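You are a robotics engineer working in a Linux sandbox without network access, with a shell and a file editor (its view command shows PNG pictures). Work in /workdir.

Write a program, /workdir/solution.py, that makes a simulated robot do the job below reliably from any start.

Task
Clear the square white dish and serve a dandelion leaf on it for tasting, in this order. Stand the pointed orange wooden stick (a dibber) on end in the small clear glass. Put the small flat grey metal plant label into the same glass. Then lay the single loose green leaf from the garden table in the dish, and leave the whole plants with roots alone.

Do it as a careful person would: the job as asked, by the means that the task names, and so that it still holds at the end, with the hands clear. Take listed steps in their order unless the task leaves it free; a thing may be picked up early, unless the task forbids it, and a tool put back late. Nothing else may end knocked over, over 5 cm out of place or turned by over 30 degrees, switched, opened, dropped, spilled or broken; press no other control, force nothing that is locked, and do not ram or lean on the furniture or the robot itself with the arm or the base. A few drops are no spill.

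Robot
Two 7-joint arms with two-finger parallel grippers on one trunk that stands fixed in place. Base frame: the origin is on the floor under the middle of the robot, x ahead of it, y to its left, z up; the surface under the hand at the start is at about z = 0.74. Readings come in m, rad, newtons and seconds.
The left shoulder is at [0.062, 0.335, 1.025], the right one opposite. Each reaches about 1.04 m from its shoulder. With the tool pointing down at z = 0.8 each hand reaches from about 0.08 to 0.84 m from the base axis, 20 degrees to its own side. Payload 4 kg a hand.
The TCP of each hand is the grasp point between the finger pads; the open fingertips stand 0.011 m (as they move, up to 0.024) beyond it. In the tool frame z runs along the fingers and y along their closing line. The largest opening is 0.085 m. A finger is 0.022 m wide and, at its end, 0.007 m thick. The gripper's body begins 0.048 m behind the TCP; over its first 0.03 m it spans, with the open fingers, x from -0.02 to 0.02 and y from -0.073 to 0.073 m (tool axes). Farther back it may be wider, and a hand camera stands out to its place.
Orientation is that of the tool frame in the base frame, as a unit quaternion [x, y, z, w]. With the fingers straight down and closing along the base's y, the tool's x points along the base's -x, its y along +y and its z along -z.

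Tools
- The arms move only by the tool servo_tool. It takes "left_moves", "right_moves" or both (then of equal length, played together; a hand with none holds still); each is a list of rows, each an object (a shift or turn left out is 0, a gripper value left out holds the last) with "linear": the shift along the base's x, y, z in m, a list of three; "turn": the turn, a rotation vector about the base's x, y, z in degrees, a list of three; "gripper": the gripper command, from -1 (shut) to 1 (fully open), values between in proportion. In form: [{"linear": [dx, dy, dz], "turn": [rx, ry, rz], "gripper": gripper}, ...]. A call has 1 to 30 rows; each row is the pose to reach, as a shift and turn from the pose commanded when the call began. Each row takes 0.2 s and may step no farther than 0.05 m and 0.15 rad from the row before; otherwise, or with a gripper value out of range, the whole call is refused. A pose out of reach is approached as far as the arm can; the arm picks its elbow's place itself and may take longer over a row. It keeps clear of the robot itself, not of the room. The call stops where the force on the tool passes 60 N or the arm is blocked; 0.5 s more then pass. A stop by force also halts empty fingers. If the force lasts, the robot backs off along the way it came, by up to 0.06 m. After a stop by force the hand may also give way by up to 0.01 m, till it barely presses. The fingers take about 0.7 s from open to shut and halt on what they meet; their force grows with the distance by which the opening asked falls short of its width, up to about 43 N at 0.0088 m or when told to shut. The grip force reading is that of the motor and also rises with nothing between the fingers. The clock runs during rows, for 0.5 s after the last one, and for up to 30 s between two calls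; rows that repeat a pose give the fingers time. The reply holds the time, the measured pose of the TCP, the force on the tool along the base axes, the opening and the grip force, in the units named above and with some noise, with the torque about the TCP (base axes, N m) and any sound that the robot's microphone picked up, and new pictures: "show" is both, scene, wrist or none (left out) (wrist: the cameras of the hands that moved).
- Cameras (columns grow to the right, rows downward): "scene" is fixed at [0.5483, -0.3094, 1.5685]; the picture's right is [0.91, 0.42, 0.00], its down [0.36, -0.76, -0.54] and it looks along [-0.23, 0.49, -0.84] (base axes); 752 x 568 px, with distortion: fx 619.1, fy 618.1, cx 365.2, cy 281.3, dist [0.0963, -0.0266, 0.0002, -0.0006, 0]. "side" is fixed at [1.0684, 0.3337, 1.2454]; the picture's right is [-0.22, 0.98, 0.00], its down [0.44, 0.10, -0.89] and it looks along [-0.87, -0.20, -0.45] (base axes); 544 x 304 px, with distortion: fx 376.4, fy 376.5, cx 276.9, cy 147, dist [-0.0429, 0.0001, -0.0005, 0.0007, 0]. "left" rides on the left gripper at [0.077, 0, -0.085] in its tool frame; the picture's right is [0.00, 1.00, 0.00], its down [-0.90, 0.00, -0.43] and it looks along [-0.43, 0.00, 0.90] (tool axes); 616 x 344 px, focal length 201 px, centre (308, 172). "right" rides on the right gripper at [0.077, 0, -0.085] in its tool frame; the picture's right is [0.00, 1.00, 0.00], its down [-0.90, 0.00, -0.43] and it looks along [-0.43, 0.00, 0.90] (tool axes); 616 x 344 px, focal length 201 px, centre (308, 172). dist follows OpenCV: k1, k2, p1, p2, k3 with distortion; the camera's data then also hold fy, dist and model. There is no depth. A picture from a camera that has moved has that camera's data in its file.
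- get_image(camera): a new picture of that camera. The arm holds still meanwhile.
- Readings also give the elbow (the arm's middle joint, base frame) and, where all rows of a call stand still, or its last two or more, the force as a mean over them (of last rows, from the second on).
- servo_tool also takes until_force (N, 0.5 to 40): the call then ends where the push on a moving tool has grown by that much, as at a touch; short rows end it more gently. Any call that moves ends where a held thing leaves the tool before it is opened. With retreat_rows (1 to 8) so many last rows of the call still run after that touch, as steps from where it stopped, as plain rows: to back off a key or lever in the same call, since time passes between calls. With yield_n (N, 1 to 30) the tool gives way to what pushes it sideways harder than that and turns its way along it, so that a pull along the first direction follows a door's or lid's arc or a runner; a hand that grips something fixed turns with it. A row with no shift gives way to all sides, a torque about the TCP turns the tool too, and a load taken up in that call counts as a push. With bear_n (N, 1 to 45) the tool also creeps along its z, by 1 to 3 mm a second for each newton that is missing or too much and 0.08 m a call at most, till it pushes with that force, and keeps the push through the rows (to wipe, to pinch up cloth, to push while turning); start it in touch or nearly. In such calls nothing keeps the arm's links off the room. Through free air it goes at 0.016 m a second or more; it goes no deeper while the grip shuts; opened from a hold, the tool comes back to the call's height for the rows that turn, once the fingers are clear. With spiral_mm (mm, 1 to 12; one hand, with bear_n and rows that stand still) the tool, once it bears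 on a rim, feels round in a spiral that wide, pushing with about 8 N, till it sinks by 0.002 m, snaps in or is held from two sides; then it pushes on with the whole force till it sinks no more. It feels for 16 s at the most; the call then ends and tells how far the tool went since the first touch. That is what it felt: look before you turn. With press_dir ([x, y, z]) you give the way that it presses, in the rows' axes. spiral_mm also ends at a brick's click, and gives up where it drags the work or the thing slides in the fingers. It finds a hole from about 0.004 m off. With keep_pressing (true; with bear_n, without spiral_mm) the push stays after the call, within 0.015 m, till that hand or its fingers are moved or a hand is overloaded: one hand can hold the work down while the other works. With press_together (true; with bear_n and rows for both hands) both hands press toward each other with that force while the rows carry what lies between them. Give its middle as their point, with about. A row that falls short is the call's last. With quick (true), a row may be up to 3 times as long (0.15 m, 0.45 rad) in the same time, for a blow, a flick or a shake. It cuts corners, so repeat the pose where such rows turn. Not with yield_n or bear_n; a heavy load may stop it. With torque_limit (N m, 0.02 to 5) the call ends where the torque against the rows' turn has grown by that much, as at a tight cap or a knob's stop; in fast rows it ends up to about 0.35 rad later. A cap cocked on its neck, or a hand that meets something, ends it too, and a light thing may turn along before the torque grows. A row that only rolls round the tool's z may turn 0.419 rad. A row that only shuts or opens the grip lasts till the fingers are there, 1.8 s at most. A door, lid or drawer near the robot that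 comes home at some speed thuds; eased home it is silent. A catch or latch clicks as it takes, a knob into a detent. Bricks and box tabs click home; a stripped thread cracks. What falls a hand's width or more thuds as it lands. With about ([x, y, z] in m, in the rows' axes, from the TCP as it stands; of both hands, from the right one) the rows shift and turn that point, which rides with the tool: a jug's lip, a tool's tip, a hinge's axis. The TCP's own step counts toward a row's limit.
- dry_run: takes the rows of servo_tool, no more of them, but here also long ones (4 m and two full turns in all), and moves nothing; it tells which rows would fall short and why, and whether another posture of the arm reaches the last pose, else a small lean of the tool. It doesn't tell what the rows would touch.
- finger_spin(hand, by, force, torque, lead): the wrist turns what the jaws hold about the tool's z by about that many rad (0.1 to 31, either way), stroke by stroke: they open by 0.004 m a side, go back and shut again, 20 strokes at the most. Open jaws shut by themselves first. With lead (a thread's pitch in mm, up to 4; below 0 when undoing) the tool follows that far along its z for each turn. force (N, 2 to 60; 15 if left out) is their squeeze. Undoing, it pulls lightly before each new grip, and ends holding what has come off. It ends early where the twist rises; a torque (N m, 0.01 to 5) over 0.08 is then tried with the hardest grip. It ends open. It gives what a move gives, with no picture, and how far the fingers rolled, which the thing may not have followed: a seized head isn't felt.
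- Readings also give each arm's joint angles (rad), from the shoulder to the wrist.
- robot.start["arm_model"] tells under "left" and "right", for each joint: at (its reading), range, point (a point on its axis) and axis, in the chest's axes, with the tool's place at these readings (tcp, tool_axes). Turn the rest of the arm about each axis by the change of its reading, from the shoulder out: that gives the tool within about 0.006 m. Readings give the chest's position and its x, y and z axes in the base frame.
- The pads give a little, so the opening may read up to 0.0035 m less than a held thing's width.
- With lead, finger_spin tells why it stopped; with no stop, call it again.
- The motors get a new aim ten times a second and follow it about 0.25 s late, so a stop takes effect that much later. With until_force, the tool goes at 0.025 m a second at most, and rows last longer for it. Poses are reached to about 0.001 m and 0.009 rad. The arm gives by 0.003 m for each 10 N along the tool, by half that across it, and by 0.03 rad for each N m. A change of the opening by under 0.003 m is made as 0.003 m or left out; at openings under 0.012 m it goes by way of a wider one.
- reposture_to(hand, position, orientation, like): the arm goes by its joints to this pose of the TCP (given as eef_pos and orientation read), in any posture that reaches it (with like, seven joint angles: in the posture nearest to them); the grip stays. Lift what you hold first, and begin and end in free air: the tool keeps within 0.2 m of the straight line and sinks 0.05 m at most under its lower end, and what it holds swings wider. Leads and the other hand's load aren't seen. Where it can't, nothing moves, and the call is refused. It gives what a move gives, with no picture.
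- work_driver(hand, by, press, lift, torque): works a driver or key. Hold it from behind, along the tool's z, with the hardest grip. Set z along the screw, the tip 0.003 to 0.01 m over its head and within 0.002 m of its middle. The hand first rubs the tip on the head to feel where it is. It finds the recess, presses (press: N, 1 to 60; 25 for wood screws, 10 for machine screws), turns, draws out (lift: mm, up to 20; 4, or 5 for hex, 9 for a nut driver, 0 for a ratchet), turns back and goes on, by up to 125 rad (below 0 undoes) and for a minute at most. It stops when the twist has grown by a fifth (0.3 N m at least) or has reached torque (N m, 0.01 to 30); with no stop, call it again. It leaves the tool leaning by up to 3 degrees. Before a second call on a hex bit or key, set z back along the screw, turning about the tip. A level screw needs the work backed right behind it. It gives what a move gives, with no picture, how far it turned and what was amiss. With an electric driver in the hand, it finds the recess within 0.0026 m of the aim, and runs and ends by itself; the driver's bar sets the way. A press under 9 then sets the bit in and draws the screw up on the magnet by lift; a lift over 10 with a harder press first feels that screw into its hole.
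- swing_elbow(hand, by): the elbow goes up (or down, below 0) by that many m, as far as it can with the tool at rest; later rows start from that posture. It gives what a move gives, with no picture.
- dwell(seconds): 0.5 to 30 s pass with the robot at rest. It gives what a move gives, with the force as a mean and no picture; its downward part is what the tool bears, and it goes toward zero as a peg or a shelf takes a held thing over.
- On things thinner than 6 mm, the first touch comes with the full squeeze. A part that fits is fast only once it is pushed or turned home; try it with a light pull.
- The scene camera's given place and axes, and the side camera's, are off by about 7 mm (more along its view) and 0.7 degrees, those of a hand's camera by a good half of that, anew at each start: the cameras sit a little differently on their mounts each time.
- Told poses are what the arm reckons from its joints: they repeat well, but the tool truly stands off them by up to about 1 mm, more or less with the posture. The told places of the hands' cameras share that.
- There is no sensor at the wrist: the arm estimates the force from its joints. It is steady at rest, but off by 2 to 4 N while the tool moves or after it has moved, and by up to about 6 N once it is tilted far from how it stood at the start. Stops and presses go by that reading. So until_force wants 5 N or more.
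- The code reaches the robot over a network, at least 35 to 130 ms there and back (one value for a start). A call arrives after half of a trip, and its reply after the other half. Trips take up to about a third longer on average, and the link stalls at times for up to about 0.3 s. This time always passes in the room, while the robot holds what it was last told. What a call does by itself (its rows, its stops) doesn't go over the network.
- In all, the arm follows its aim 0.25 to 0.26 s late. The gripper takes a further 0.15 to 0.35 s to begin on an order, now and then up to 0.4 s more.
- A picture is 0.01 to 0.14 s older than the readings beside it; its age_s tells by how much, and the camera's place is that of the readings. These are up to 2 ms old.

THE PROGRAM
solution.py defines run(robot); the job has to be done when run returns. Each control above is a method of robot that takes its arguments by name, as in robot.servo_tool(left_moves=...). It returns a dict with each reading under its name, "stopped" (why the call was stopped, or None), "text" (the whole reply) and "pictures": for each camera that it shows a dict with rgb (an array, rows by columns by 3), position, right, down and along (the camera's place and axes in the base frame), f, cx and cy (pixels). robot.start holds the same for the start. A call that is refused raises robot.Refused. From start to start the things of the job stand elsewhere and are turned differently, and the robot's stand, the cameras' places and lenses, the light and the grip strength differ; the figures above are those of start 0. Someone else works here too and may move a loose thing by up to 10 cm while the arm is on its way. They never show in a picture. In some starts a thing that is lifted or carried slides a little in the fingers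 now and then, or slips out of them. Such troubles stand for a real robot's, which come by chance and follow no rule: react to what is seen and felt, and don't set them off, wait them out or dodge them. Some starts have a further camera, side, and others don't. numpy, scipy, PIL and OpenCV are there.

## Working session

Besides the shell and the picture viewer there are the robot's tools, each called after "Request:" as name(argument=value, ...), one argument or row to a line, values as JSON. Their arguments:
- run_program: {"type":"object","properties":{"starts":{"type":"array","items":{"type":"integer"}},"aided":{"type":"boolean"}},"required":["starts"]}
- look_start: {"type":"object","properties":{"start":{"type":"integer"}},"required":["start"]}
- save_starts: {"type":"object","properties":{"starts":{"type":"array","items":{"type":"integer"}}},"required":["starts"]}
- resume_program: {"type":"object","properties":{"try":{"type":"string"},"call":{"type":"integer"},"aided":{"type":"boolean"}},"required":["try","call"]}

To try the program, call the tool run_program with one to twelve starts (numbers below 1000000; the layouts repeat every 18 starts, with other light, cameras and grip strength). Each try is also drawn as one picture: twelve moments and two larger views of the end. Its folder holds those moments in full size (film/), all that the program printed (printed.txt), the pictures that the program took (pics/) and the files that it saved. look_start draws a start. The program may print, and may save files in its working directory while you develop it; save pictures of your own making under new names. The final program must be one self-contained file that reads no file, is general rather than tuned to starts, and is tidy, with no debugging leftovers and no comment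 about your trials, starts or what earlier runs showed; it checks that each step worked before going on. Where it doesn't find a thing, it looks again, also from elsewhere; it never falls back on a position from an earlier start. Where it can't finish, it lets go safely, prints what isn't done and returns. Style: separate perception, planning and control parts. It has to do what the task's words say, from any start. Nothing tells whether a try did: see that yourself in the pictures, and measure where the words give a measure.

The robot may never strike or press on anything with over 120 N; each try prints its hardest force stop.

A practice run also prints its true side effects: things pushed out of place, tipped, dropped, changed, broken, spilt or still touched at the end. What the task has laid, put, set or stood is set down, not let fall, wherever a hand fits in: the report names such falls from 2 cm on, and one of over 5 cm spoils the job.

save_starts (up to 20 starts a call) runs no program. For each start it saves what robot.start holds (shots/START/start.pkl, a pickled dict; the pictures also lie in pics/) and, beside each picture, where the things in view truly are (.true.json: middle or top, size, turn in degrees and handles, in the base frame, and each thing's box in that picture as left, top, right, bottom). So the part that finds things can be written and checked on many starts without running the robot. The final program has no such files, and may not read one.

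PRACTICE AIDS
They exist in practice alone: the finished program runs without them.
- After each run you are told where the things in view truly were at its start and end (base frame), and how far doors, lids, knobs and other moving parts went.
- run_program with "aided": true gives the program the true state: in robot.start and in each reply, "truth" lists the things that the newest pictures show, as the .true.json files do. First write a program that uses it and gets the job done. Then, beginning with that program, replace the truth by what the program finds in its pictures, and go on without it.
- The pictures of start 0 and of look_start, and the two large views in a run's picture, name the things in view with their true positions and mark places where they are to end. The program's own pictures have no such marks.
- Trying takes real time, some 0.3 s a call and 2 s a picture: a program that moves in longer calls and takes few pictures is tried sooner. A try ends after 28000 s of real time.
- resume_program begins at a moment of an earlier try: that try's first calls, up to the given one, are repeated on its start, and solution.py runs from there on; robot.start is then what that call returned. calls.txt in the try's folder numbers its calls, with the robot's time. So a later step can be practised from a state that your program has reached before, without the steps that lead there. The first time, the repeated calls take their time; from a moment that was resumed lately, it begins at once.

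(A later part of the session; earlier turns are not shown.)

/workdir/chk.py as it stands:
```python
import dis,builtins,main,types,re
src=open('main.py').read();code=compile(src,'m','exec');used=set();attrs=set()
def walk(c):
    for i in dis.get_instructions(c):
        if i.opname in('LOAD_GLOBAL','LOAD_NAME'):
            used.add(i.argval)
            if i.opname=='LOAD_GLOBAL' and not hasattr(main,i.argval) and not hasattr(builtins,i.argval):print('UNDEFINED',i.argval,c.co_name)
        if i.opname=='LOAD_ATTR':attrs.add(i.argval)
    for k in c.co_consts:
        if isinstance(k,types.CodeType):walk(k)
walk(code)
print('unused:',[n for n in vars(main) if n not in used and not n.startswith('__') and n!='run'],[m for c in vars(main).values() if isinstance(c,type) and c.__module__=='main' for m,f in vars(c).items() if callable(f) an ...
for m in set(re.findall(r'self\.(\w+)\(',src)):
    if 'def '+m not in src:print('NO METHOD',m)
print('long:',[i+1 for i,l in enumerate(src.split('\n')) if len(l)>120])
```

View /workdir/m.png

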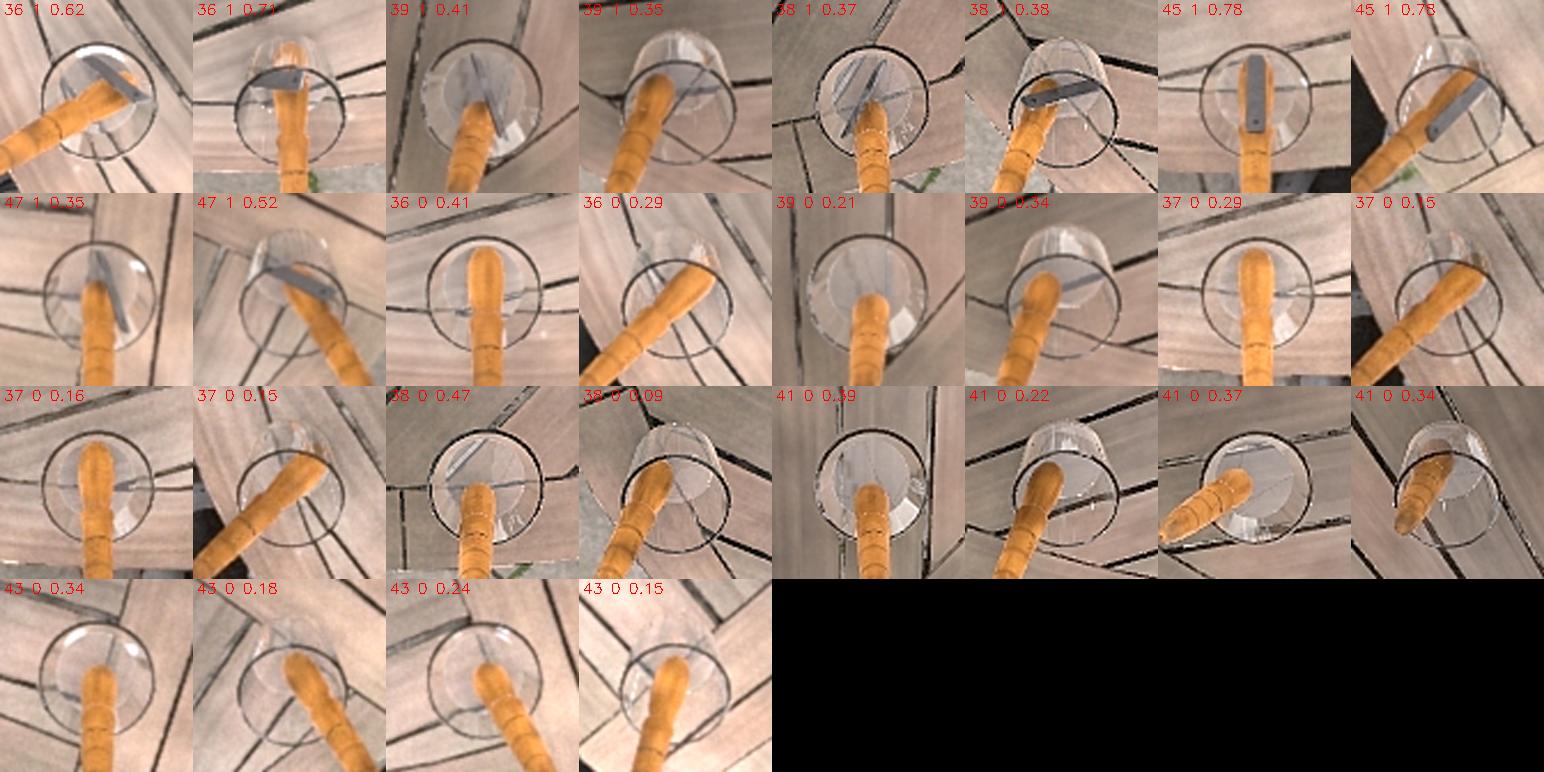

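```bash
cd /workdir && ls && wc -l src/*.py && cat mk.sh && cat src/a1_geom.py src/a2_things.py
```

```text
cal.pkl
chk.py
dl.py
ed.py
exp1.py
exp10.py
exp11.py
exp2.py
exp3.py
exp4.py
exp5.py
exp6.py
exp7.py
exp8.py
exp9.py
expc.py
explib.py
gl.pkl
gl.py
grid.py
hv.py
lib0.py
lm.py
m.png
m2.png
main.py
mk.sh
mont.py
o.sh
pics
pr.sh
runs
shots
solution.py
src
start0
summ.py
t1.py
t2.py
t3.py
t4.py
t5.py
t6.py
t7.py
v
zoom.py
  115 src/a1_geom.py
   79 src/a2_things.py
  159 src/b1_camera.py
  372 src/b2_detect.py
  234 src/c_plan.py
   68 src/d_control.py
  407 src/e_job.py
   35 src/survey1.py
   74 src/z_dev.py
 1543 total
cd /workdir; cat src/[a-e]*.py > main.py; cat main.py src/z_dev.py > solution.py; python -c "import solution"; python chk.py
"""Clear the dish (dibber, then label, into the glass) and serve the loose leaf on it.

The left hand does the job and its camera does the looking.  Parts: geometry, perception,
planning, control, and the job itself.  Lengths are in metres, angles in degrees.
"""
import contextlib
import functools
import itertools
import math
from dataclasses import dataclass

import cv2
import numpy as np
from scipy import ndimage, optimize
from scipy.spatial.transform import Rotation

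# ======================================================================================
# Geometry
# ======================================================================================

UP = np.array([0.0, 0.0, 1.0])


def unit(v):
    v = np.asarray(v, float)
    return v / np.maximum(np.linalg.norm(v, axis=-1, keepdims=True), 1e-12)


def direction(yaw, elevation=0.0):
    a, e = math.radians(yaw), math.radians(elevation)
    return np.array([math.cos(a) * math.cos(e), math.sin(a) * math.cos(e), math.sin(e)])


def yaw_of(v):
    return math.degrees(math.atan2(v[1], v[0]))


def elevation_of(v):
    return math.degrees(math.atan2(v[2], math.hypot(v[0], v[1])))


def wrap(angle, period=360.0):
    return (angle + period / 2) % period - period / 2


def turn(axis, angle):
    return Rotation.from_rotvec(unit(axis) * math.radians(angle)).as_matrix()


def turn_onto(a, b):
    """The smallest rotation that takes direction a to direction b."""
    return Rotation.align_vectors([b], [a])[0].as_matrix()


def at_height(p, z):
    return np.array([p[0], p[1], z], float)


def flat_distance(a, b):
    return math.hypot(a[0] - b[0], a[1] - b[1])


def tool(heading, tilt=0.0):
    """Tool axes with the camera looking toward `heading`; `tilt` points the fingers that way."""
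    return turn(UP, heading) @ turn([0, 1, 0], 180.0 - tilt)


@dataclass
class Pose:
    pos: np.ndarray
    rot: np.ndarray

    def to_base(self, points):
        return np.asarray(points) @ self.rot.T + self.pos

    def to_tool(self, points):
        return (np.asarray(points) - self.pos) @ self.rot

    def shifted(self, shift):
        return Pose(self.pos + shift, self.rot)

    def backed(self, distance):
        return self.shifted(-distance * self.rot[:, 2])

    def heading(self, near=180.0):
        """The tool's twist about the vertical, counted in the turn that lies nearest to `near`."""
        q = Rotation.from_matrix(self.rot @ tool(0).T).as_quat()
        return near + wrap(2 * math.degrees(math.atan2(q[2], q[3])) - near)


def placing(rot, tool_point, target):
    """The pose with axes `rot` that puts a point given in the tool frame at `target`."""
    return Pose(np.asarray(target, float) - rot @ np.asarray(tool_point, float), rot)


def interpolate(poses, heading, step, turn_step):
    """Poses along a path, at most a step apart, without the first.

    `heading` is that of the first pose as the wrist is wound; larger turns go by way of the
    heading 180, which is the middle of the wrist's range.
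    """
    out = []
    for a, b in zip(poses, poses[1:]):
        goal = b.heading(near=heading)
        if abs(goal - heading) > 10 and abs(goal - 180) > 180:
            goal = b.heading()
        leans = [Rotation.from_matrix(tool(h).T @ p.rot).as_rotvec() for h, p in ((heading, a), (goal, b))]
        sweep = abs(goal - heading) + math.degrees(np.linalg.norm(leans[1] - leans[0]))
        count = max(1, math.ceil(np.linalg.norm(b.pos - a.pos) / step), math.ceil(sweep / turn_step))
        for t in np.arange(1, count + 1) / count:
            lean = Rotation.from_rotvec(leans[0] + t * (leans[1] - leans[0])).as_matrix()
            out.append(Pose(a.pos + t * (b.pos - a.pos), tool(heading + t * (goal - heading)) @ lean))
        heading = goal
    return out


# ---- The things, with their sizes; heights count from the table ----

DISH_HALF, DISH_CORNER, DISH_RIM, DISH_FLOOR = 0.0625, 0.018, 0.016, 0.0057
GLASS_RADIUS, GLASS_RIM, GLASS_FLOOR = 0.027, 0.058, 0.009
DIBBER_LENGTH = 0.127
DIBBER_PROFILE = 0.001 * np.array([[0, 2, 4, 8, 14, 22, 30, 40, 50, 55, 60, 80, 100, 118, 124, 127],
                                   [0, 4.7, 6.2, 7.8, 8.8, 9.2, 9, 7.7, 6.3, 7.7, 7.2, 6.8, 5.6, 4.3, 2.8, 0]])
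LABEL_LENGTH, LABEL_WIDTH = 0.058, 0.010
LABEL_GRIP = 0.021   # how far from its middle the label is held
LEAF_LENGTH = 0.137
LEAF_GRIP = 0.044    # how far from its middle, toward the stem's end, the leaf is held


def dibber_radius(offset):
    """The dibber's radius at a distance from its middle toward its tip."""
    return np.interp(offset + DIBBER_LENGTH / 2, *DIBBER_PROFILE)


@dataclass
class Rod:
    """A long thing: its middle and its direction (for dibber and leaf, toward the tip)."""
    centre: np.ndarray
    axis: np.ndarray

    def at(self, offset):
        return self.centre + np.multiply.outer(offset, self.axis)

    def into(self, pose):
        return Rod(pose.to_tool(self.centre), self.axis @ pose.rot)

    def out_of(self, pose):
        return Rod(pose.to_base(self.centre), pose.rot @ self.axis)

    def reversed(self):
        return Rod(self.centre, -self.axis)


def centred(held):
    """A thing in the tool frame once the pads have closed on it."""
    return Rod(held.centre * [1, 0, 1], unit(held.axis * [1, 0, 1]))


def carried(pose, before, after):
    """The pose that goes along with a thing as it shifts and turns about the vertical."""
    swing = turn(UP, yaw_of(after.axis) - yaw_of(before.axis))
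    return Pose(after.centre + swing @ (pose.pos - before.centre), swing @ pose.rot)


@dataclass
class Dish:
    centre: np.ndarray   # on the table
    yaw: float

    def outside(self, points):
        """How far points lie beyond the rim, seen from above; negative inside."""
        local = np.abs((np.asarray(points) - self.centre) @ turn(UP, self.yaw))[..., :2]
        local -= DISH_HALF - DISH_CORNER
        return np.linalg.norm(np.maximum(local, 0), axis=-1) + np.minimum(local.max(-1), 0) - DISH_CORNER

    def surface(self, points):
        """The height of the dish, or else of the table, under the points."""
        return self.centre[2] + np.interp(self.outside(points), [-0.0095, -0.004, -0.001, 0.0],
                                          [DISH_FLOOR, DISH_RIM, DISH_RIM, 0.0])


@dataclass
class Column:
    """An upright round thing."""
    centre: np.ndarray   # on the table
    radius: float
    height: float

    def distance(self, points, hollow=False):
        local = points - self.centre
        out = np.hypot(local[..., 0], local[..., 1]) - self.radius
        out, above = (np.abs(out) - 0.001 if hollow else out), local[..., 2] - self.height
        return np.hypot(np.maximum(out, 0), np.maximum(above, 0)) + np.minimum(np.maximum(out, above), 0)
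```

```bash
cd /workdir && cat src/b1_camera.py
```

```text
# ---- The hand's shape, in the tool frame ----

FULL_OPENING = 0.085
FINGER_TIP = 0.024
LOW_CORNER = np.array([-0.011, 0.0, FINGER_TIP])   # lowest edge of the fingers when they lean back
LENS = np.array([0.077, 0.0, -0.085])


def gripper_boxes(width):
    """Boxes (x, y and z ranges) that enclose the fingers and their links."""
    half = width / 2
    tip = FINGER_TIP - 0.013 * (max(width - 0.03, 0.0) / (FULL_OPENING - 0.03)) ** 2
    boxes = [((-0.011, 0.011), (half, half + 0.008), (tip - 0.004, tip)),
             ((-0.011, 0.011), (half, half + 0.013), (tip - 0.037, tip - 0.004)),
             ((-0.020, 0.020), (half, half + 0.026), (-0.075, tip - 0.040)),
             ((-0.022, 0.022), (0.0, 0.045), (-0.095, -0.054))]
    outer = np.linspace(half + 0.030, max(0.067, half + 0.031), 6)
    back = np.linspace(tip - 0.037, -0.075, 7)
    boxes += [((-0.016, 0.016), (half, y), (low, high)) for y, high, low in zip(outer, back, back[1:])]
    return boxes + [(x, (-y[1], -y[0]), z) for x, y, z in boxes]


WRIST_BOXES = [((-0.057, -0.030), (-0.018, 0.018), (-0.120, -0.080)),
               ((0.065, 0.103), (-0.015, 0.015), (-0.118, -0.078)),
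               ((0.038, 0.088), (-0.046, 0.046), (-0.165, -0.135)),
               ((-0.042, 0.042), (-0.042, 0.042), (-0.360, -0.095))]


# ======================================================================================
# Perception
# ======================================================================================

WOOD = np.array([135.0, 118.0, 106.0])   # pictures are balanced so that the table has this colour


@dataclass
class Calibration:
    """What the pictures tell about the hand camera's mount, its colours and the table."""
    shift: np.ndarray
    twist: np.ndarray
    table: float
    gains: np.ndarray


class View:
    """One picture of the hand camera together with the place it was taken from."""

    def __init__(self, picture, pose, width, calibration):
        self.picture, self.pose, self.width = picture, pose, width
        self.raw = np.asarray(picture["rgb"], np.float32)
        self.focal = np.array([picture["f"], picture.get("fy", picture["f"])], float)
        self.centre = np.array([picture["cx"], picture["cy"]], float) - 0.5
        if picture.get("dist") is not None:
            matrix = np.vstack([np.c_[np.diag(self.focal), self.centre], UP])
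            self.raw = cv2.undistort(self.raw, matrix, np.array(picture["dist"], float))
        self.calibrate(calibration)
        self.open = self.unhidden()

    def calibrate(self, calibration):
        p, rot = self.picture, self.pose.rot
        self.table = calibration.table
        self.position = np.array(p["position"]) + rot @ calibration.shift
        self.axes = Rotation.from_rotvec(rot @ calibration.twist).apply([p["right"], p["down"], p["along"]])
        self.rgb = self.raw * calibration.gains.astype(np.float32)

    def project(self, points):
        local = (np.asarray(points) - self.position) @ self.axes.T
        return local[..., :2] / np.maximum(local[..., 2:], 1e-3) * self.focal + self.centre

    def unhidden(self):
        """1 where the picture shows the room, 0 where it shows the gripper."""
        mask = np.ones(self.raw.shape[:2], np.uint8)
        for box in gripper_boxes(self.width):
            corners = self.project(self.pose.to_base(list(itertools.product(*box))))
            cv2.fillConvexPoly(mask, cv2.convexHull(corners.round().astype(np.int32)), 0)
        return cv2.erode(mask, np.ones((5, 5), np.uint8)).astype(np.float32)

    def sample(self, image, points):
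        """The image's values at a 2-D array of points, and which of the points are in sight."""
        pixels = self.project(points).astype(np.float32)
        values = cv2.remap(image, pixels, None, cv2.INTER_LINEAR, borderMode=cv2.BORDER_REPLICATE)
        return values, cv2.remap(self.open, pixels, None, cv2.INTER_LINEAR) > 0.99


class Grid:
    """A level lattice of points; pictures are mapped onto it to be seen from straight above."""

    def __init__(self, centre, half, cell):
        self.cell = cell
        x, y = (c + cell * np.arange(-round(h / cell), round(h / cell) + 1)
                for c, h in zip(centre, np.broadcast_to(half, 2)))
        self.xy = np.stack(np.meshgrid(x, y, indexing="ij"), -1)

    def at(self, z):
        return np.dstack([self.xy, np.full(self.xy.shape[:2], z)])

    def blur(self, image, sigma):
        return cv2.GaussianBlur(image.astype(np.float32), (0, 0), sigma / self.cell)

    def mean(self, views, feature, heights):
        """The mean of feature(rgb) over the views and heights, and how many views saw each cell."""
        total, count = 0.0, 0.0
        for view in views:
            image = feature(view.rgb).astype(np.float32)
            for z in heights:
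                values, seen = view.sample(image, self.at(z))
                total, count = total + values * seen, count + seen
        return (total / np.maximum(count, 1)).astype(np.float32), count / len(heights)


WORK_AREA = Grid((0.55, 0.12), (0.37, 0.56), 0.002)


def grey(rgb):
    return rgb.mean(-1)


def calibrate(views, calibration):
    """Balance the colours, and correct mount and table height until all views show one table top."""
    grid = Grid((0.55, 0.12), (0.25, 0.40), 0.002)
    colours = []
    for view in views:
        values, seen = view.sample(view.raw, grid.at(calibration.table))
        colours.append(values[seen])
    gains = WOOD / np.median(np.concatenate(colours), 0)
    spread = np.array([0.005, 0.005, 0.01, 0.008, 0.008, 0.008, 0.01])
    origin = np.r_[calibration.shift, calibration.twist, calibration.table]
    state = origin.copy()
    for blur in (0.008, 0.008, 0.006, 0.004, 0.004, 0.003, 0.003, 0.002, 0.002, 0.002, 0.002):
        calibration = Calibration(state[:3], state[3:6], state[6], gains)
        points = grid.at(calibration.table)
        images, slopes, weights = [], [], []
        for view in views:
            view.calibrate(calibration)
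            image, seen = view.sample(np.log(grey(view.rgb) + 20), points)
            images.append(grid.blur(image, blur) - grid.blur(image, 3 * blur))
            rays = points - view.position
            gx, gy = np.gradient(images[-1], grid.cell)
            normal = np.dstack([gx, gy, -(gx * rays[..., 0] + gy * rays[..., 1]) / rays[..., 2]])
            slopes.append(np.dstack([normal @ view.pose.rot, np.cross(rays, normal) @ view.pose.rot,
                                     -normal[..., 2]]))
            weights.append((grid.blur(seen, 2 * blur) > 0.95) * unit(rays)[..., 2] ** 4)
        information, pull = np.diag(spread ** -2.0), (origin - state) / spread ** 2
        for i, j in itertools.combinations(range(len(views)), 2):
            error = images[i] - images[j]
            noise = grid.blur(error ** 2, 0.012) + 1e-5
            mismatch = noise / (grid.blur(images[i] ** 2 + images[j] ** 2, 0.012) + 1e-5)
            weight = np.minimum(weights[i], weights[j]) * np.exp(-4 * mismatch) / noise * 0.01
            used = weight > 1e-3
            slope = (slopes[i] - slopes[j])[used]
            information += (slope.T * weight[used]) @ slope
            pull += slope.T @ (weight * error)[used]
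        state = state + np.linalg.solve(information, pull)
    calibration = Calibration(state[:3], state[3:6], state[6], gains)
    for view in views:
        view.calibrate(calibration)
    return calibration
```

```bash
cd /workdir && cat src/b2_detect.py
```

```text
# ---- Colours ----

def tints(rgb):
    red, green, blue = np.moveaxis(np.log(rgb + 4), -1, 0)
    return red - green, green - blue, grey(rgb)


def colour_class(redness, yellowness, brightness):
    def mask(rgb):
        bounds = (redness, yellowness, brightness)
        return np.all([(v > low) & (v < high) for v, (low, high) in zip(tints(rgb), bounds)], 0)
    return mask


is_orange = colour_class((0.26, 0.60), (0.36, 1.1), (60, 255))
is_white = colour_class((-0.06, 0.09), (-0.12, 0.07), (165, 999))
is_leaf = colour_class((-0.70, -0.08), (0.28, 2.0), (55, 255))
is_twine = colour_class((-0.30, -0.02), (0.02, 0.30), (15, 110))
is_bowl = colour_class((0.18, 0.50), (0.28, 1.1), (50, 220))
is_pole = colour_class((0.33, 0.80), (0.10, 0.38), (25, 120))


def orangeness(rgb):
    return np.clip((rgb[..., 0] - rgb[..., 2] - 25) / 85, 0, 1) * (tints(rgb)[0] > 0.12)


def whiteness(rgb):
    return np.clip((rgb.min(-1) - 100) / 110, 0, 1)


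def label_likeness(rgb):
    redness, yellowness, brightness = tints(cv2.GaussianBlur(rgb, (0, 0), 0.7))
    return np.exp(-0.5 * (((redness - 0.04) / 0.05) ** 2 + (np.maximum(yellowness, 0) / 0.04) ** 2
                          + (np.log((brightness + 4) / 105) / 0.3) ** 2))


def colour(rgb):
    return np.log(rgb + 20) * 1.5


def darkness(rgb):
    return -np.log(grey(rgb) + 20)


# ---- Searching and fitting ----

def match_shape(grid, image, outside, reach, yaws=(0.0,), border=0.012):
    """For each cell, how well the image shows a shape there (inside less border), and at what yaw.

    outside(along, across) is the distance from the shape's outline, negative within.
    """
    offsets = Grid((0, 0), reach + border, grid.cell).at(0.0)
    scores = []
    for yaw in yaws:
        distance = outside(offsets @ direction(yaw), offsets @ direction(yaw + 90))
        inner, outer = distance < 0, (distance > grid.cell) & (distance < border)
        kernel = (inner / inner.sum() - outer / outer.sum()).astype(np.float32)
        scores.append(cv2.filter2D(image, -1, kernel, borderType=cv2.BORDER_CONSTANT))
    return np.max(scores, 0), np.asarray(yaws)[np.argmax(scores, 0)]


def bar(length, width):
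    return lambda along, across: np.maximum(np.abs(along) - length / 2, np.abs(across) - width / 2)


def peak(score):
    return np.unravel_index(np.argmax(score), score.shape)


def fit_outline(views, feature, outline, starts, scale, gaps=(0.003, 0.0012)):
    """The parameters whose outline has the most feature just inside and the least just outside.

    outline(parameters, view) gives points and their outward normals.  With a feature in three
    channels any change across the outline counts.  Returns the parameters and the mean contrast.
    """
    images = [feature(view.rgb).astype(np.float32) for view in views]

    def contrast(parameters, gap):
        total, count, size = 0.0, 0, 0
        for view, image in zip(views, images):
            points, normals = outline(parameters, view)
            values, seen = view.sample(image, np.stack([points - gap * normals, points + gap * normals]))
            steps = (values[0] - values[1])[seen.all(0)]
            if steps.ndim > 1:
                steps = np.tanh(np.linalg.norm(steps, axis=-1))
            total, count, size = total + steps.sum(), count + len(steps), len(points)
        return total / max(count, 0.3 * size)

    best = max((np.array(start, float) for start in starts), key=lambda p: contrast(p, gaps[0]))
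    for gap in gaps:
        simplex = best + np.vstack([np.zeros(len(best)), np.diag(scale)]) * gap / gaps[0]
        best = optimize.minimize(lambda p: -contrast(p, gap) - contrast(p, 0.5 * gap), best, method="Nelder-Mead",
                                 options={"initial_simplex": simplex, "maxfev": 70 * len(best),
                                          "xatol": 1e-4, "fatol": 1e-4}).x
    return best, contrast(best, gaps[-1])


def steepest(views, point, count):
    """The views that see the point from nearest and most nearly straight above."""
    def rank(view):
        ray = view.position - point
        seen = view.sample(view.open, Grid(point[:2], 0.04, 0.02).at(point[2]))[1].mean()
        return seen ** 2 * unit(ray)[2] ** 4 / np.linalg.norm(ray)
    return sorted(views, key=rank, reverse=True)[:count]


# ---- The dish ----

def dish_outline(parameters, view):
    x, y, yaw = parameters
    straight = DISH_HALF - DISH_CORNER
    points, normals = [], []
    for side in range(4):
        normal, along = direction(yaw + 90 * side), direction(yaw + 90 * side + 90)
        points.append(DISH_HALF * normal + np.outer(np.linspace(-straight, straight, 15), along))
        normals.append(np.tile(normal, (15, 1)))
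    return np.vstack(points) + [x, y, view.table + DISH_RIM], np.vstack(normals)


def find_dish(views, grid=WORK_AREA):
    table = views[0].table
    image = grid.mean(views, is_white, [table + DISH_RIM])[0]
    shape = Dish(np.zeros(3), 0.0)
    score, yaws = match_shape(grid, image, lambda a, b: shape.outside(np.dstack([a, b, 0 * a])), 0.085,
                              np.arange(0, 90, 7.5), border=0.02)
    score -= 2 * np.maximum(grid.blur(image, 0.07) - 0.45, 0)   # a white thing far larger than the dish
    cell = peak(score)
    if score[cell] < 0.45:
        return None
    near = steepest(views, at_height(grid.xy[cell], table), 2)
    (x, y, yaw), contrast = fit_outline(near, whiteness, dish_outline, [[*grid.xy[cell], yaws[cell]]],
                                        [0.004, 0.004, 4], gaps=(0.005, 0.002))
    return Dish(np.array([x, y, table]), yaw) if contrast > 0.5 else None


# ---- The glass ----

def ring_scores(views, grid):
    """How much each cell looks like the middle of the glass's rim, a thin dark circle."""
    def shifted(image, offset):
        matrix = np.float32([[1, 0, -offset[1] / grid.cell], [0, 1, -offset[0] / grid.cell]])
        return cv2.warpAffine(image, matrix, image.shape[::-1])

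    total, count = 0.0, 0.0
    for view in views:
        points = grid.at(view.table + GLASS_RIM)
        image, seen = view.sample(darkness(view.rgb), points)
        image = grid.blur(image, 0.0007)
        steepness = unit(points - view.position)[..., 2] ** 6 if len(views) > 1 else 1
        weight = (ndimage.binary_erosion(seen, iterations=3) * steepness).astype(np.float32)
        for yaw in np.arange(0, 180, 11.25):
            radial = direction(yaw)
            ridge = image - np.maximum(shifted(image, 0.003 * radial), shifted(image, -0.003 * radial))
            ridge = np.maximum(shifted(ridge, 0.0006 * radial), shifted(ridge, -0.0006 * radial))
            ridge = np.clip(ridge / 0.08, 0, 1) * weight
            for offset in (GLASS_RADIUS * radial, -GLASS_RADIUS * radial):
                total, count = total + shifted(ridge, offset), count + shifted(weight, offset)
    return total / (count + 6.0)


def glass_candidates(views, grid, others, count):
    """The likeliest places of the glass, each with its score, away from the other upright things."""
    score = ring_scores(views, grid)
    for column in others:
        score[np.linalg.norm(grid.xy - column.centre[:2], axis=-1) < column.radius + 0.015] = 0
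    found = []
    for _ in range(count):
        cell = peak(score)
        found.append((at_height(grid.xy[cell], views[0].table), float(score[cell])))
        score[np.linalg.norm(grid.xy - grid.xy[cell], axis=-1) < 0.04] = 0
    return found


# ---- Things to keep clear of ----

def find_column(views, mask, radius, wall, height, levels, threshold):
    """A round thing whose outer `wall` is in the mask at the given levels."""
    grid = Grid((0.60, 0.12), (0.42, 0.62), 0.003)
    image, seen = grid.mean(views, mask, [views[0].table + z for z in levels])
    image = image[tuple(ndimage.distance_transform_edt(seen < 0.5, return_distances=False, return_indices=True))]
    score = match_shape(grid, image, lambda a, b: np.abs(np.hypot(a, b) - radius + wall / 2) - wall / 2,
                        radius, border=0.02)[0]
    cell = peak(score)
    return Column(at_height(grid.xy[cell], views[0].table), radius, height) if score[cell] > threshold else None


def find_obstacles(views):
    kinds = [(is_twine, 0.036, 0.036, 0.079, (0.04, 0.06, 0.077), 0.2),    # spool
             (is_bowl, 0.140, 0.140, 0.112, (0.11,), 0.3),                 # salad bowl
             (is_pole, 0.021, 0.021, 1.500, (0.03, 0.06, 0.09, 0.12), 0.15),   # parasol pole
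             (is_white, 0.040, 0.006, 0.027, (0.026,), 0.25)]              # ashtray
    return [column for column in (find_column(views, *kind) for kind in kinds) if column]


# ---- The dibber ----

def dibber_outline(rod, view):
    stations = np.r_[0.002, 0.005, np.arange(0.01, 0.122, 0.004)] - DIBBER_LENGTH / 2
    middles = rod.at(stations)
    across = unit(np.cross(rod.axis, middles - view.position))
    radii = dibber_radius(stations)[:, None]
    points, normals = [middles + radii * across, middles - radii * across], [across, -across]
    for sign, radius in ((-1, 0.008), (1, 0.0035)):
        ball = rod.at(sign * (DIBBER_LENGTH / 2 - radius))
        side = unit(np.cross(rod.axis, ball - view.position))
        out = sign * unit(np.cross(ball - view.position, side))
        fan = np.radians(np.linspace(-35, 35, 6))[:, None]
        normals.append(np.cos(fan) * out + np.sin(fan) * side)
        points.append(ball + radius * normals[-1])
    return np.vstack(points), np.vstack(normals)


def fit_dibber(views, place, starts, scale):
    """Fit the dibber, which place(*parameters) puts somewhere; returns it and the contrast."""
    best, contrast = fit_outline(views, orangeness, lambda p, view: dibber_outline(place(*p), view), starts,
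                                 scale, gaps=(0.004, 0.002, 0.0015))
    return place(*best), contrast


def resting(x, y, yaw, dish, length, thickness):
    """A long thing as it lies at that place: on the table, in the dish or across its rim."""
    stations, slopes = np.linspace(-0.48, 0.48, 65) * length, np.linspace(-0.6, 0.6, 241)
    ground = dish.surface(np.array([x, y, 0.0]) + np.outer(stations, direction(yaw))) + thickness(stations)
    heights = (ground - np.outer(slopes, stations)).max(1) + 1e-4 * np.abs(slopes)
    lowest = np.argmin(heights)
    return Rod(np.array([x, y, heights[lowest]]), unit(direction(yaw) + slopes[lowest] * UP))


def find_lying_dibber(views, grid, dish):
    def place(x, y, yaw):
        return resting(x, y, yaw, dish, DIBBER_LENGTH, dibber_radius)

    z = views[0].table + 0.015
    image = grid.mean(views, is_orange, [z])[0]
    score, yaws = match_shape(grid, image, bar(DIBBER_LENGTH - 0.01, 0.014), 0.066, np.arange(0, 180, 7.5))
    score -= 3 * np.maximum(grid.blur(image, 0.03) - 0.22, 0)   # an orange thing far larger than the dibber
    cell = peak(score)
    if score[cell] < 0.3:
        return None
    near = steepest(views, at_height(grid.xy[cell], z), 2)
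    fits = [fit_dibber(near, place, [[*grid.xy[cell], yaws[cell] + flip]], [0.004, 0.004, 4]) for flip in (0, 180)]
    rod, contrast = max(fits, key=lambda fit: fit[1])
    return rod if contrast > 0.3 else None


def leaning_starts(foot_radius, rim_radius, rise):
    """Feet and slopes of the ways in which a long thing can lean in the glass."""
    feet = [np.zeros(2)] + [foot_radius * direction(yaw)[:2] for yaw in range(0, 360, 45)]
    return [[*foot, *((rim_radius * direction(yaw)[:2] - foot) / rise)] for foot in feet for yaw in range(0, 360, 15)]


def find_standing_dibber(views, glass):
    def place(x, y, lean_x, lean_y):
        axis = unit([lean_x, lean_y, 1.0])
        return Rod(glass.centre + [x, y, GLASS_FLOOR + 0.008] + (DIBBER_LENGTH / 2 - 0.008) * axis, axis)

    rod, contrast = fit_dibber(views, place, leaning_starts(0.011, 0.019, 0.041), [0.004, 0.004, 0.08, 0.08])
    return rod if contrast > 0.25 and flat_distance(rod.at(-0.055), glass.centre) < GLASS_RADIUS else None


def slid(held, pivot, along, angle):
    """A thing in the tool frame after it has slid and turned between the pads, about the pivot."""
    swing = turn([0, 1, 0], angle)
    axis = swing @ held.axis
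    return Rod(pivot + swing @ (held.centre - pivot) + along * axis, axis)


def follow_held(view, held, pivot, outline, feature):
    """Where a thing that was `held` now is in the tool frame, and how clearly its edges show."""
    def slid_outline(p, _):
        return outline(slid(held, pivot, *p).out_of(view.pose), view)

    slides = itertools.product(np.arange(-0.024, 0.025, 0.003), np.arange(-42, 43, 6))
    rough, likeness = fit_outline([view], feature, slid_outline, slides, [0.003, 5], gaps=(0.002,))
    nearby = [rough + step for step in itertools.product(np.arange(-0.004, 0.0041, 0.001), range(-12, 13, 2))]
    best, contrast = fit_outline([view], colour, slid_outline, nearby + [(0, 0)], [0.001, 2], gaps=(0.0007,))
    return slid(held, pivot, *best), contrast, likeness


def find_held_dibber(view, held):
    rod, contrast, likeness = follow_held(view, held, held.at(-held.centre[0] / held.axis[0]), dibber_outline,
                                          orangeness)
    return rod if likeness > 0.15 else None


# ---- The label ----

def label_outline(rod, across):
    sides = rod.at(np.linspace(-0.025, 0.025, 14))
    width = np.outer(np.linspace(-0.002, 0.002, 4), across)
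    points = [sides + across * LABEL_WIDTH / 2, sides - across * LABEL_WIDTH / 2,
              rod.at(LABEL_LENGTH / 2) + width, rod.at(-LABEL_LENGTH / 2) + width]
    normals = np.repeat([across, -across, rod.axis, -rod.axis], [14, 14, 4, 4], 0)
    return np.vstack(points), normals


def resting_label(x, y, yaw, dish):
    return resting(x, y, yaw, dish, LABEL_LENGTH, lambda stations: 0.001)


def find_lying_label(views, grid, dish, others):
    z = views[0].table + 0.005
    image = grid.mean(views, label_likeness, [z])[0]
    score, yaws = match_shape(grid, image, bar(LABEL_LENGTH - 0.004, LABEL_WIDTH - 0.002), 0.03,
                              np.arange(0, 180, 7.5), border=0.007)
    for column in others:
        score[np.linalg.norm(grid.xy - column.centre[:2], axis=-1) < column.radius] = 0
    cell = peak(score)
    if score[cell] < 0.15:
        return None
    best, contrast = fit_outline(steepest(views, at_height(grid.xy[cell], z), 2), label_likeness,
                                 lambda p, view: label_outline(resting_label(*p, dish), direction(p[2] + 90)),
                                 [[*grid.xy[cell], yaws[cell]]], [0.003, 0.003, 5], gaps=(0.003, 0.002))
    return resting_label(*best, dish) if contrast > 0.2 else None


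def find_held_label(view, held):
    rod, contrast, likeness = follow_held(view, held, held.at(LABEL_GRIP),
                                          lambda rod, _: label_outline(rod, view.pose.rot[:, 1]), label_likeness)
    return rod if likeness > 0.15 else None


def label_in_glass(view, glass):
    """How clearly the view shows the label leaning in the glass."""
    def outline(p, _):
        axis = unit([p[2], p[3], 1.0])
        rod = Rod(glass.centre + [p[0], p[1], GLASS_FLOOR] + LABEL_LENGTH / 2 * axis, axis)
        return label_outline(rod, 0.8 * unit(np.cross(axis, rod.centre - view.position)))

    return fit_outline([view], label_likeness, outline, leaning_starts(0.014, 0.023, 0.049),
                       [0.003, 0.003, 0.06, 0.06], gaps=(0.003,))[1]


# ---- The leaf ----

def leaf_shape(points, z):
    """The leaf that the points show, straightened out along its stem; None if the shape is no leaf."""
    axis, across = np.linalg.svd(points - points.mean(0), full_matrices=False)[2]
    along = (points - points.mean(0)) @ axis
    along = -along if along.max() > -along.min() else along   # the blade is broadest toward its tip
    if not 0.07 < np.ptp(along) < 0.15 or np.ptp(points @ across) > 0.06:
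        return None
    station = max(along.max() - LEAF_LENGTH / 2 - LEAF_GRIP, along.min() + 0.004)
    grip = points[np.abs(along - station) <= np.abs(along - station).min() + 0.004].mean(0)
    ahead = points[(along > station) & (along < station + 0.06)].mean(0)
    axis = unit(at_height(ahead - grip, 0.0))
    return Rod(at_height(grip, z) + LEAF_GRIP * axis, axis)


def find_leaf(views, grid, z):
    """The green shape that is as large as one leaf and lies by itself; a whole plant is far larger."""
    image, seen = grid.mean(views, is_leaf, [z])
    green = cv2.morphologyEx((image > 0.4).astype(np.uint8), cv2.MORPH_OPEN, np.ones((2, 2), np.uint8)) > 0
    groups, count = ndimage.label(ndimage.distance_transform_edt(~green) * grid.cell < 0.012)
    unknown = seen < 0.5
    unknown[[0, -1], :] = unknown[:, [0, -1]] = True
    shapes = [grid.xy[green & (groups == index)] for index in range(1, count + 1) if not unknown[groups == index].any()]
    leaves = (leaf_shape(points, z) for points in sorted(shapes, key=len, reverse=True)
              if 0.0005 < len(points) * grid.cell ** 2 < 0.0032)
    return next(filter(None, leaves), None)


def leaf_in_fingers(view):
    window = Grid((0.026, 0.0), (0.010, 0.014), 0.001).at(FINGER_TIP)
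    return view.sample(is_leaf(view.rgb).astype(np.float32), view.pose.to_base(window))[0].mean() > 0.08


def leaf_in_dish(view, dish):
    grid = Grid(dish.centre[:2], 0.11, 0.0015)
    green = grid.at(0.0)[grid.mean([view], is_leaf, [dish.centre[2] + 0.010])[0] > 0.4]
    return len(green) * grid.cell ** 2 > 0.0007 and (dish.outside(green) < 0).mean() > 0.93
```

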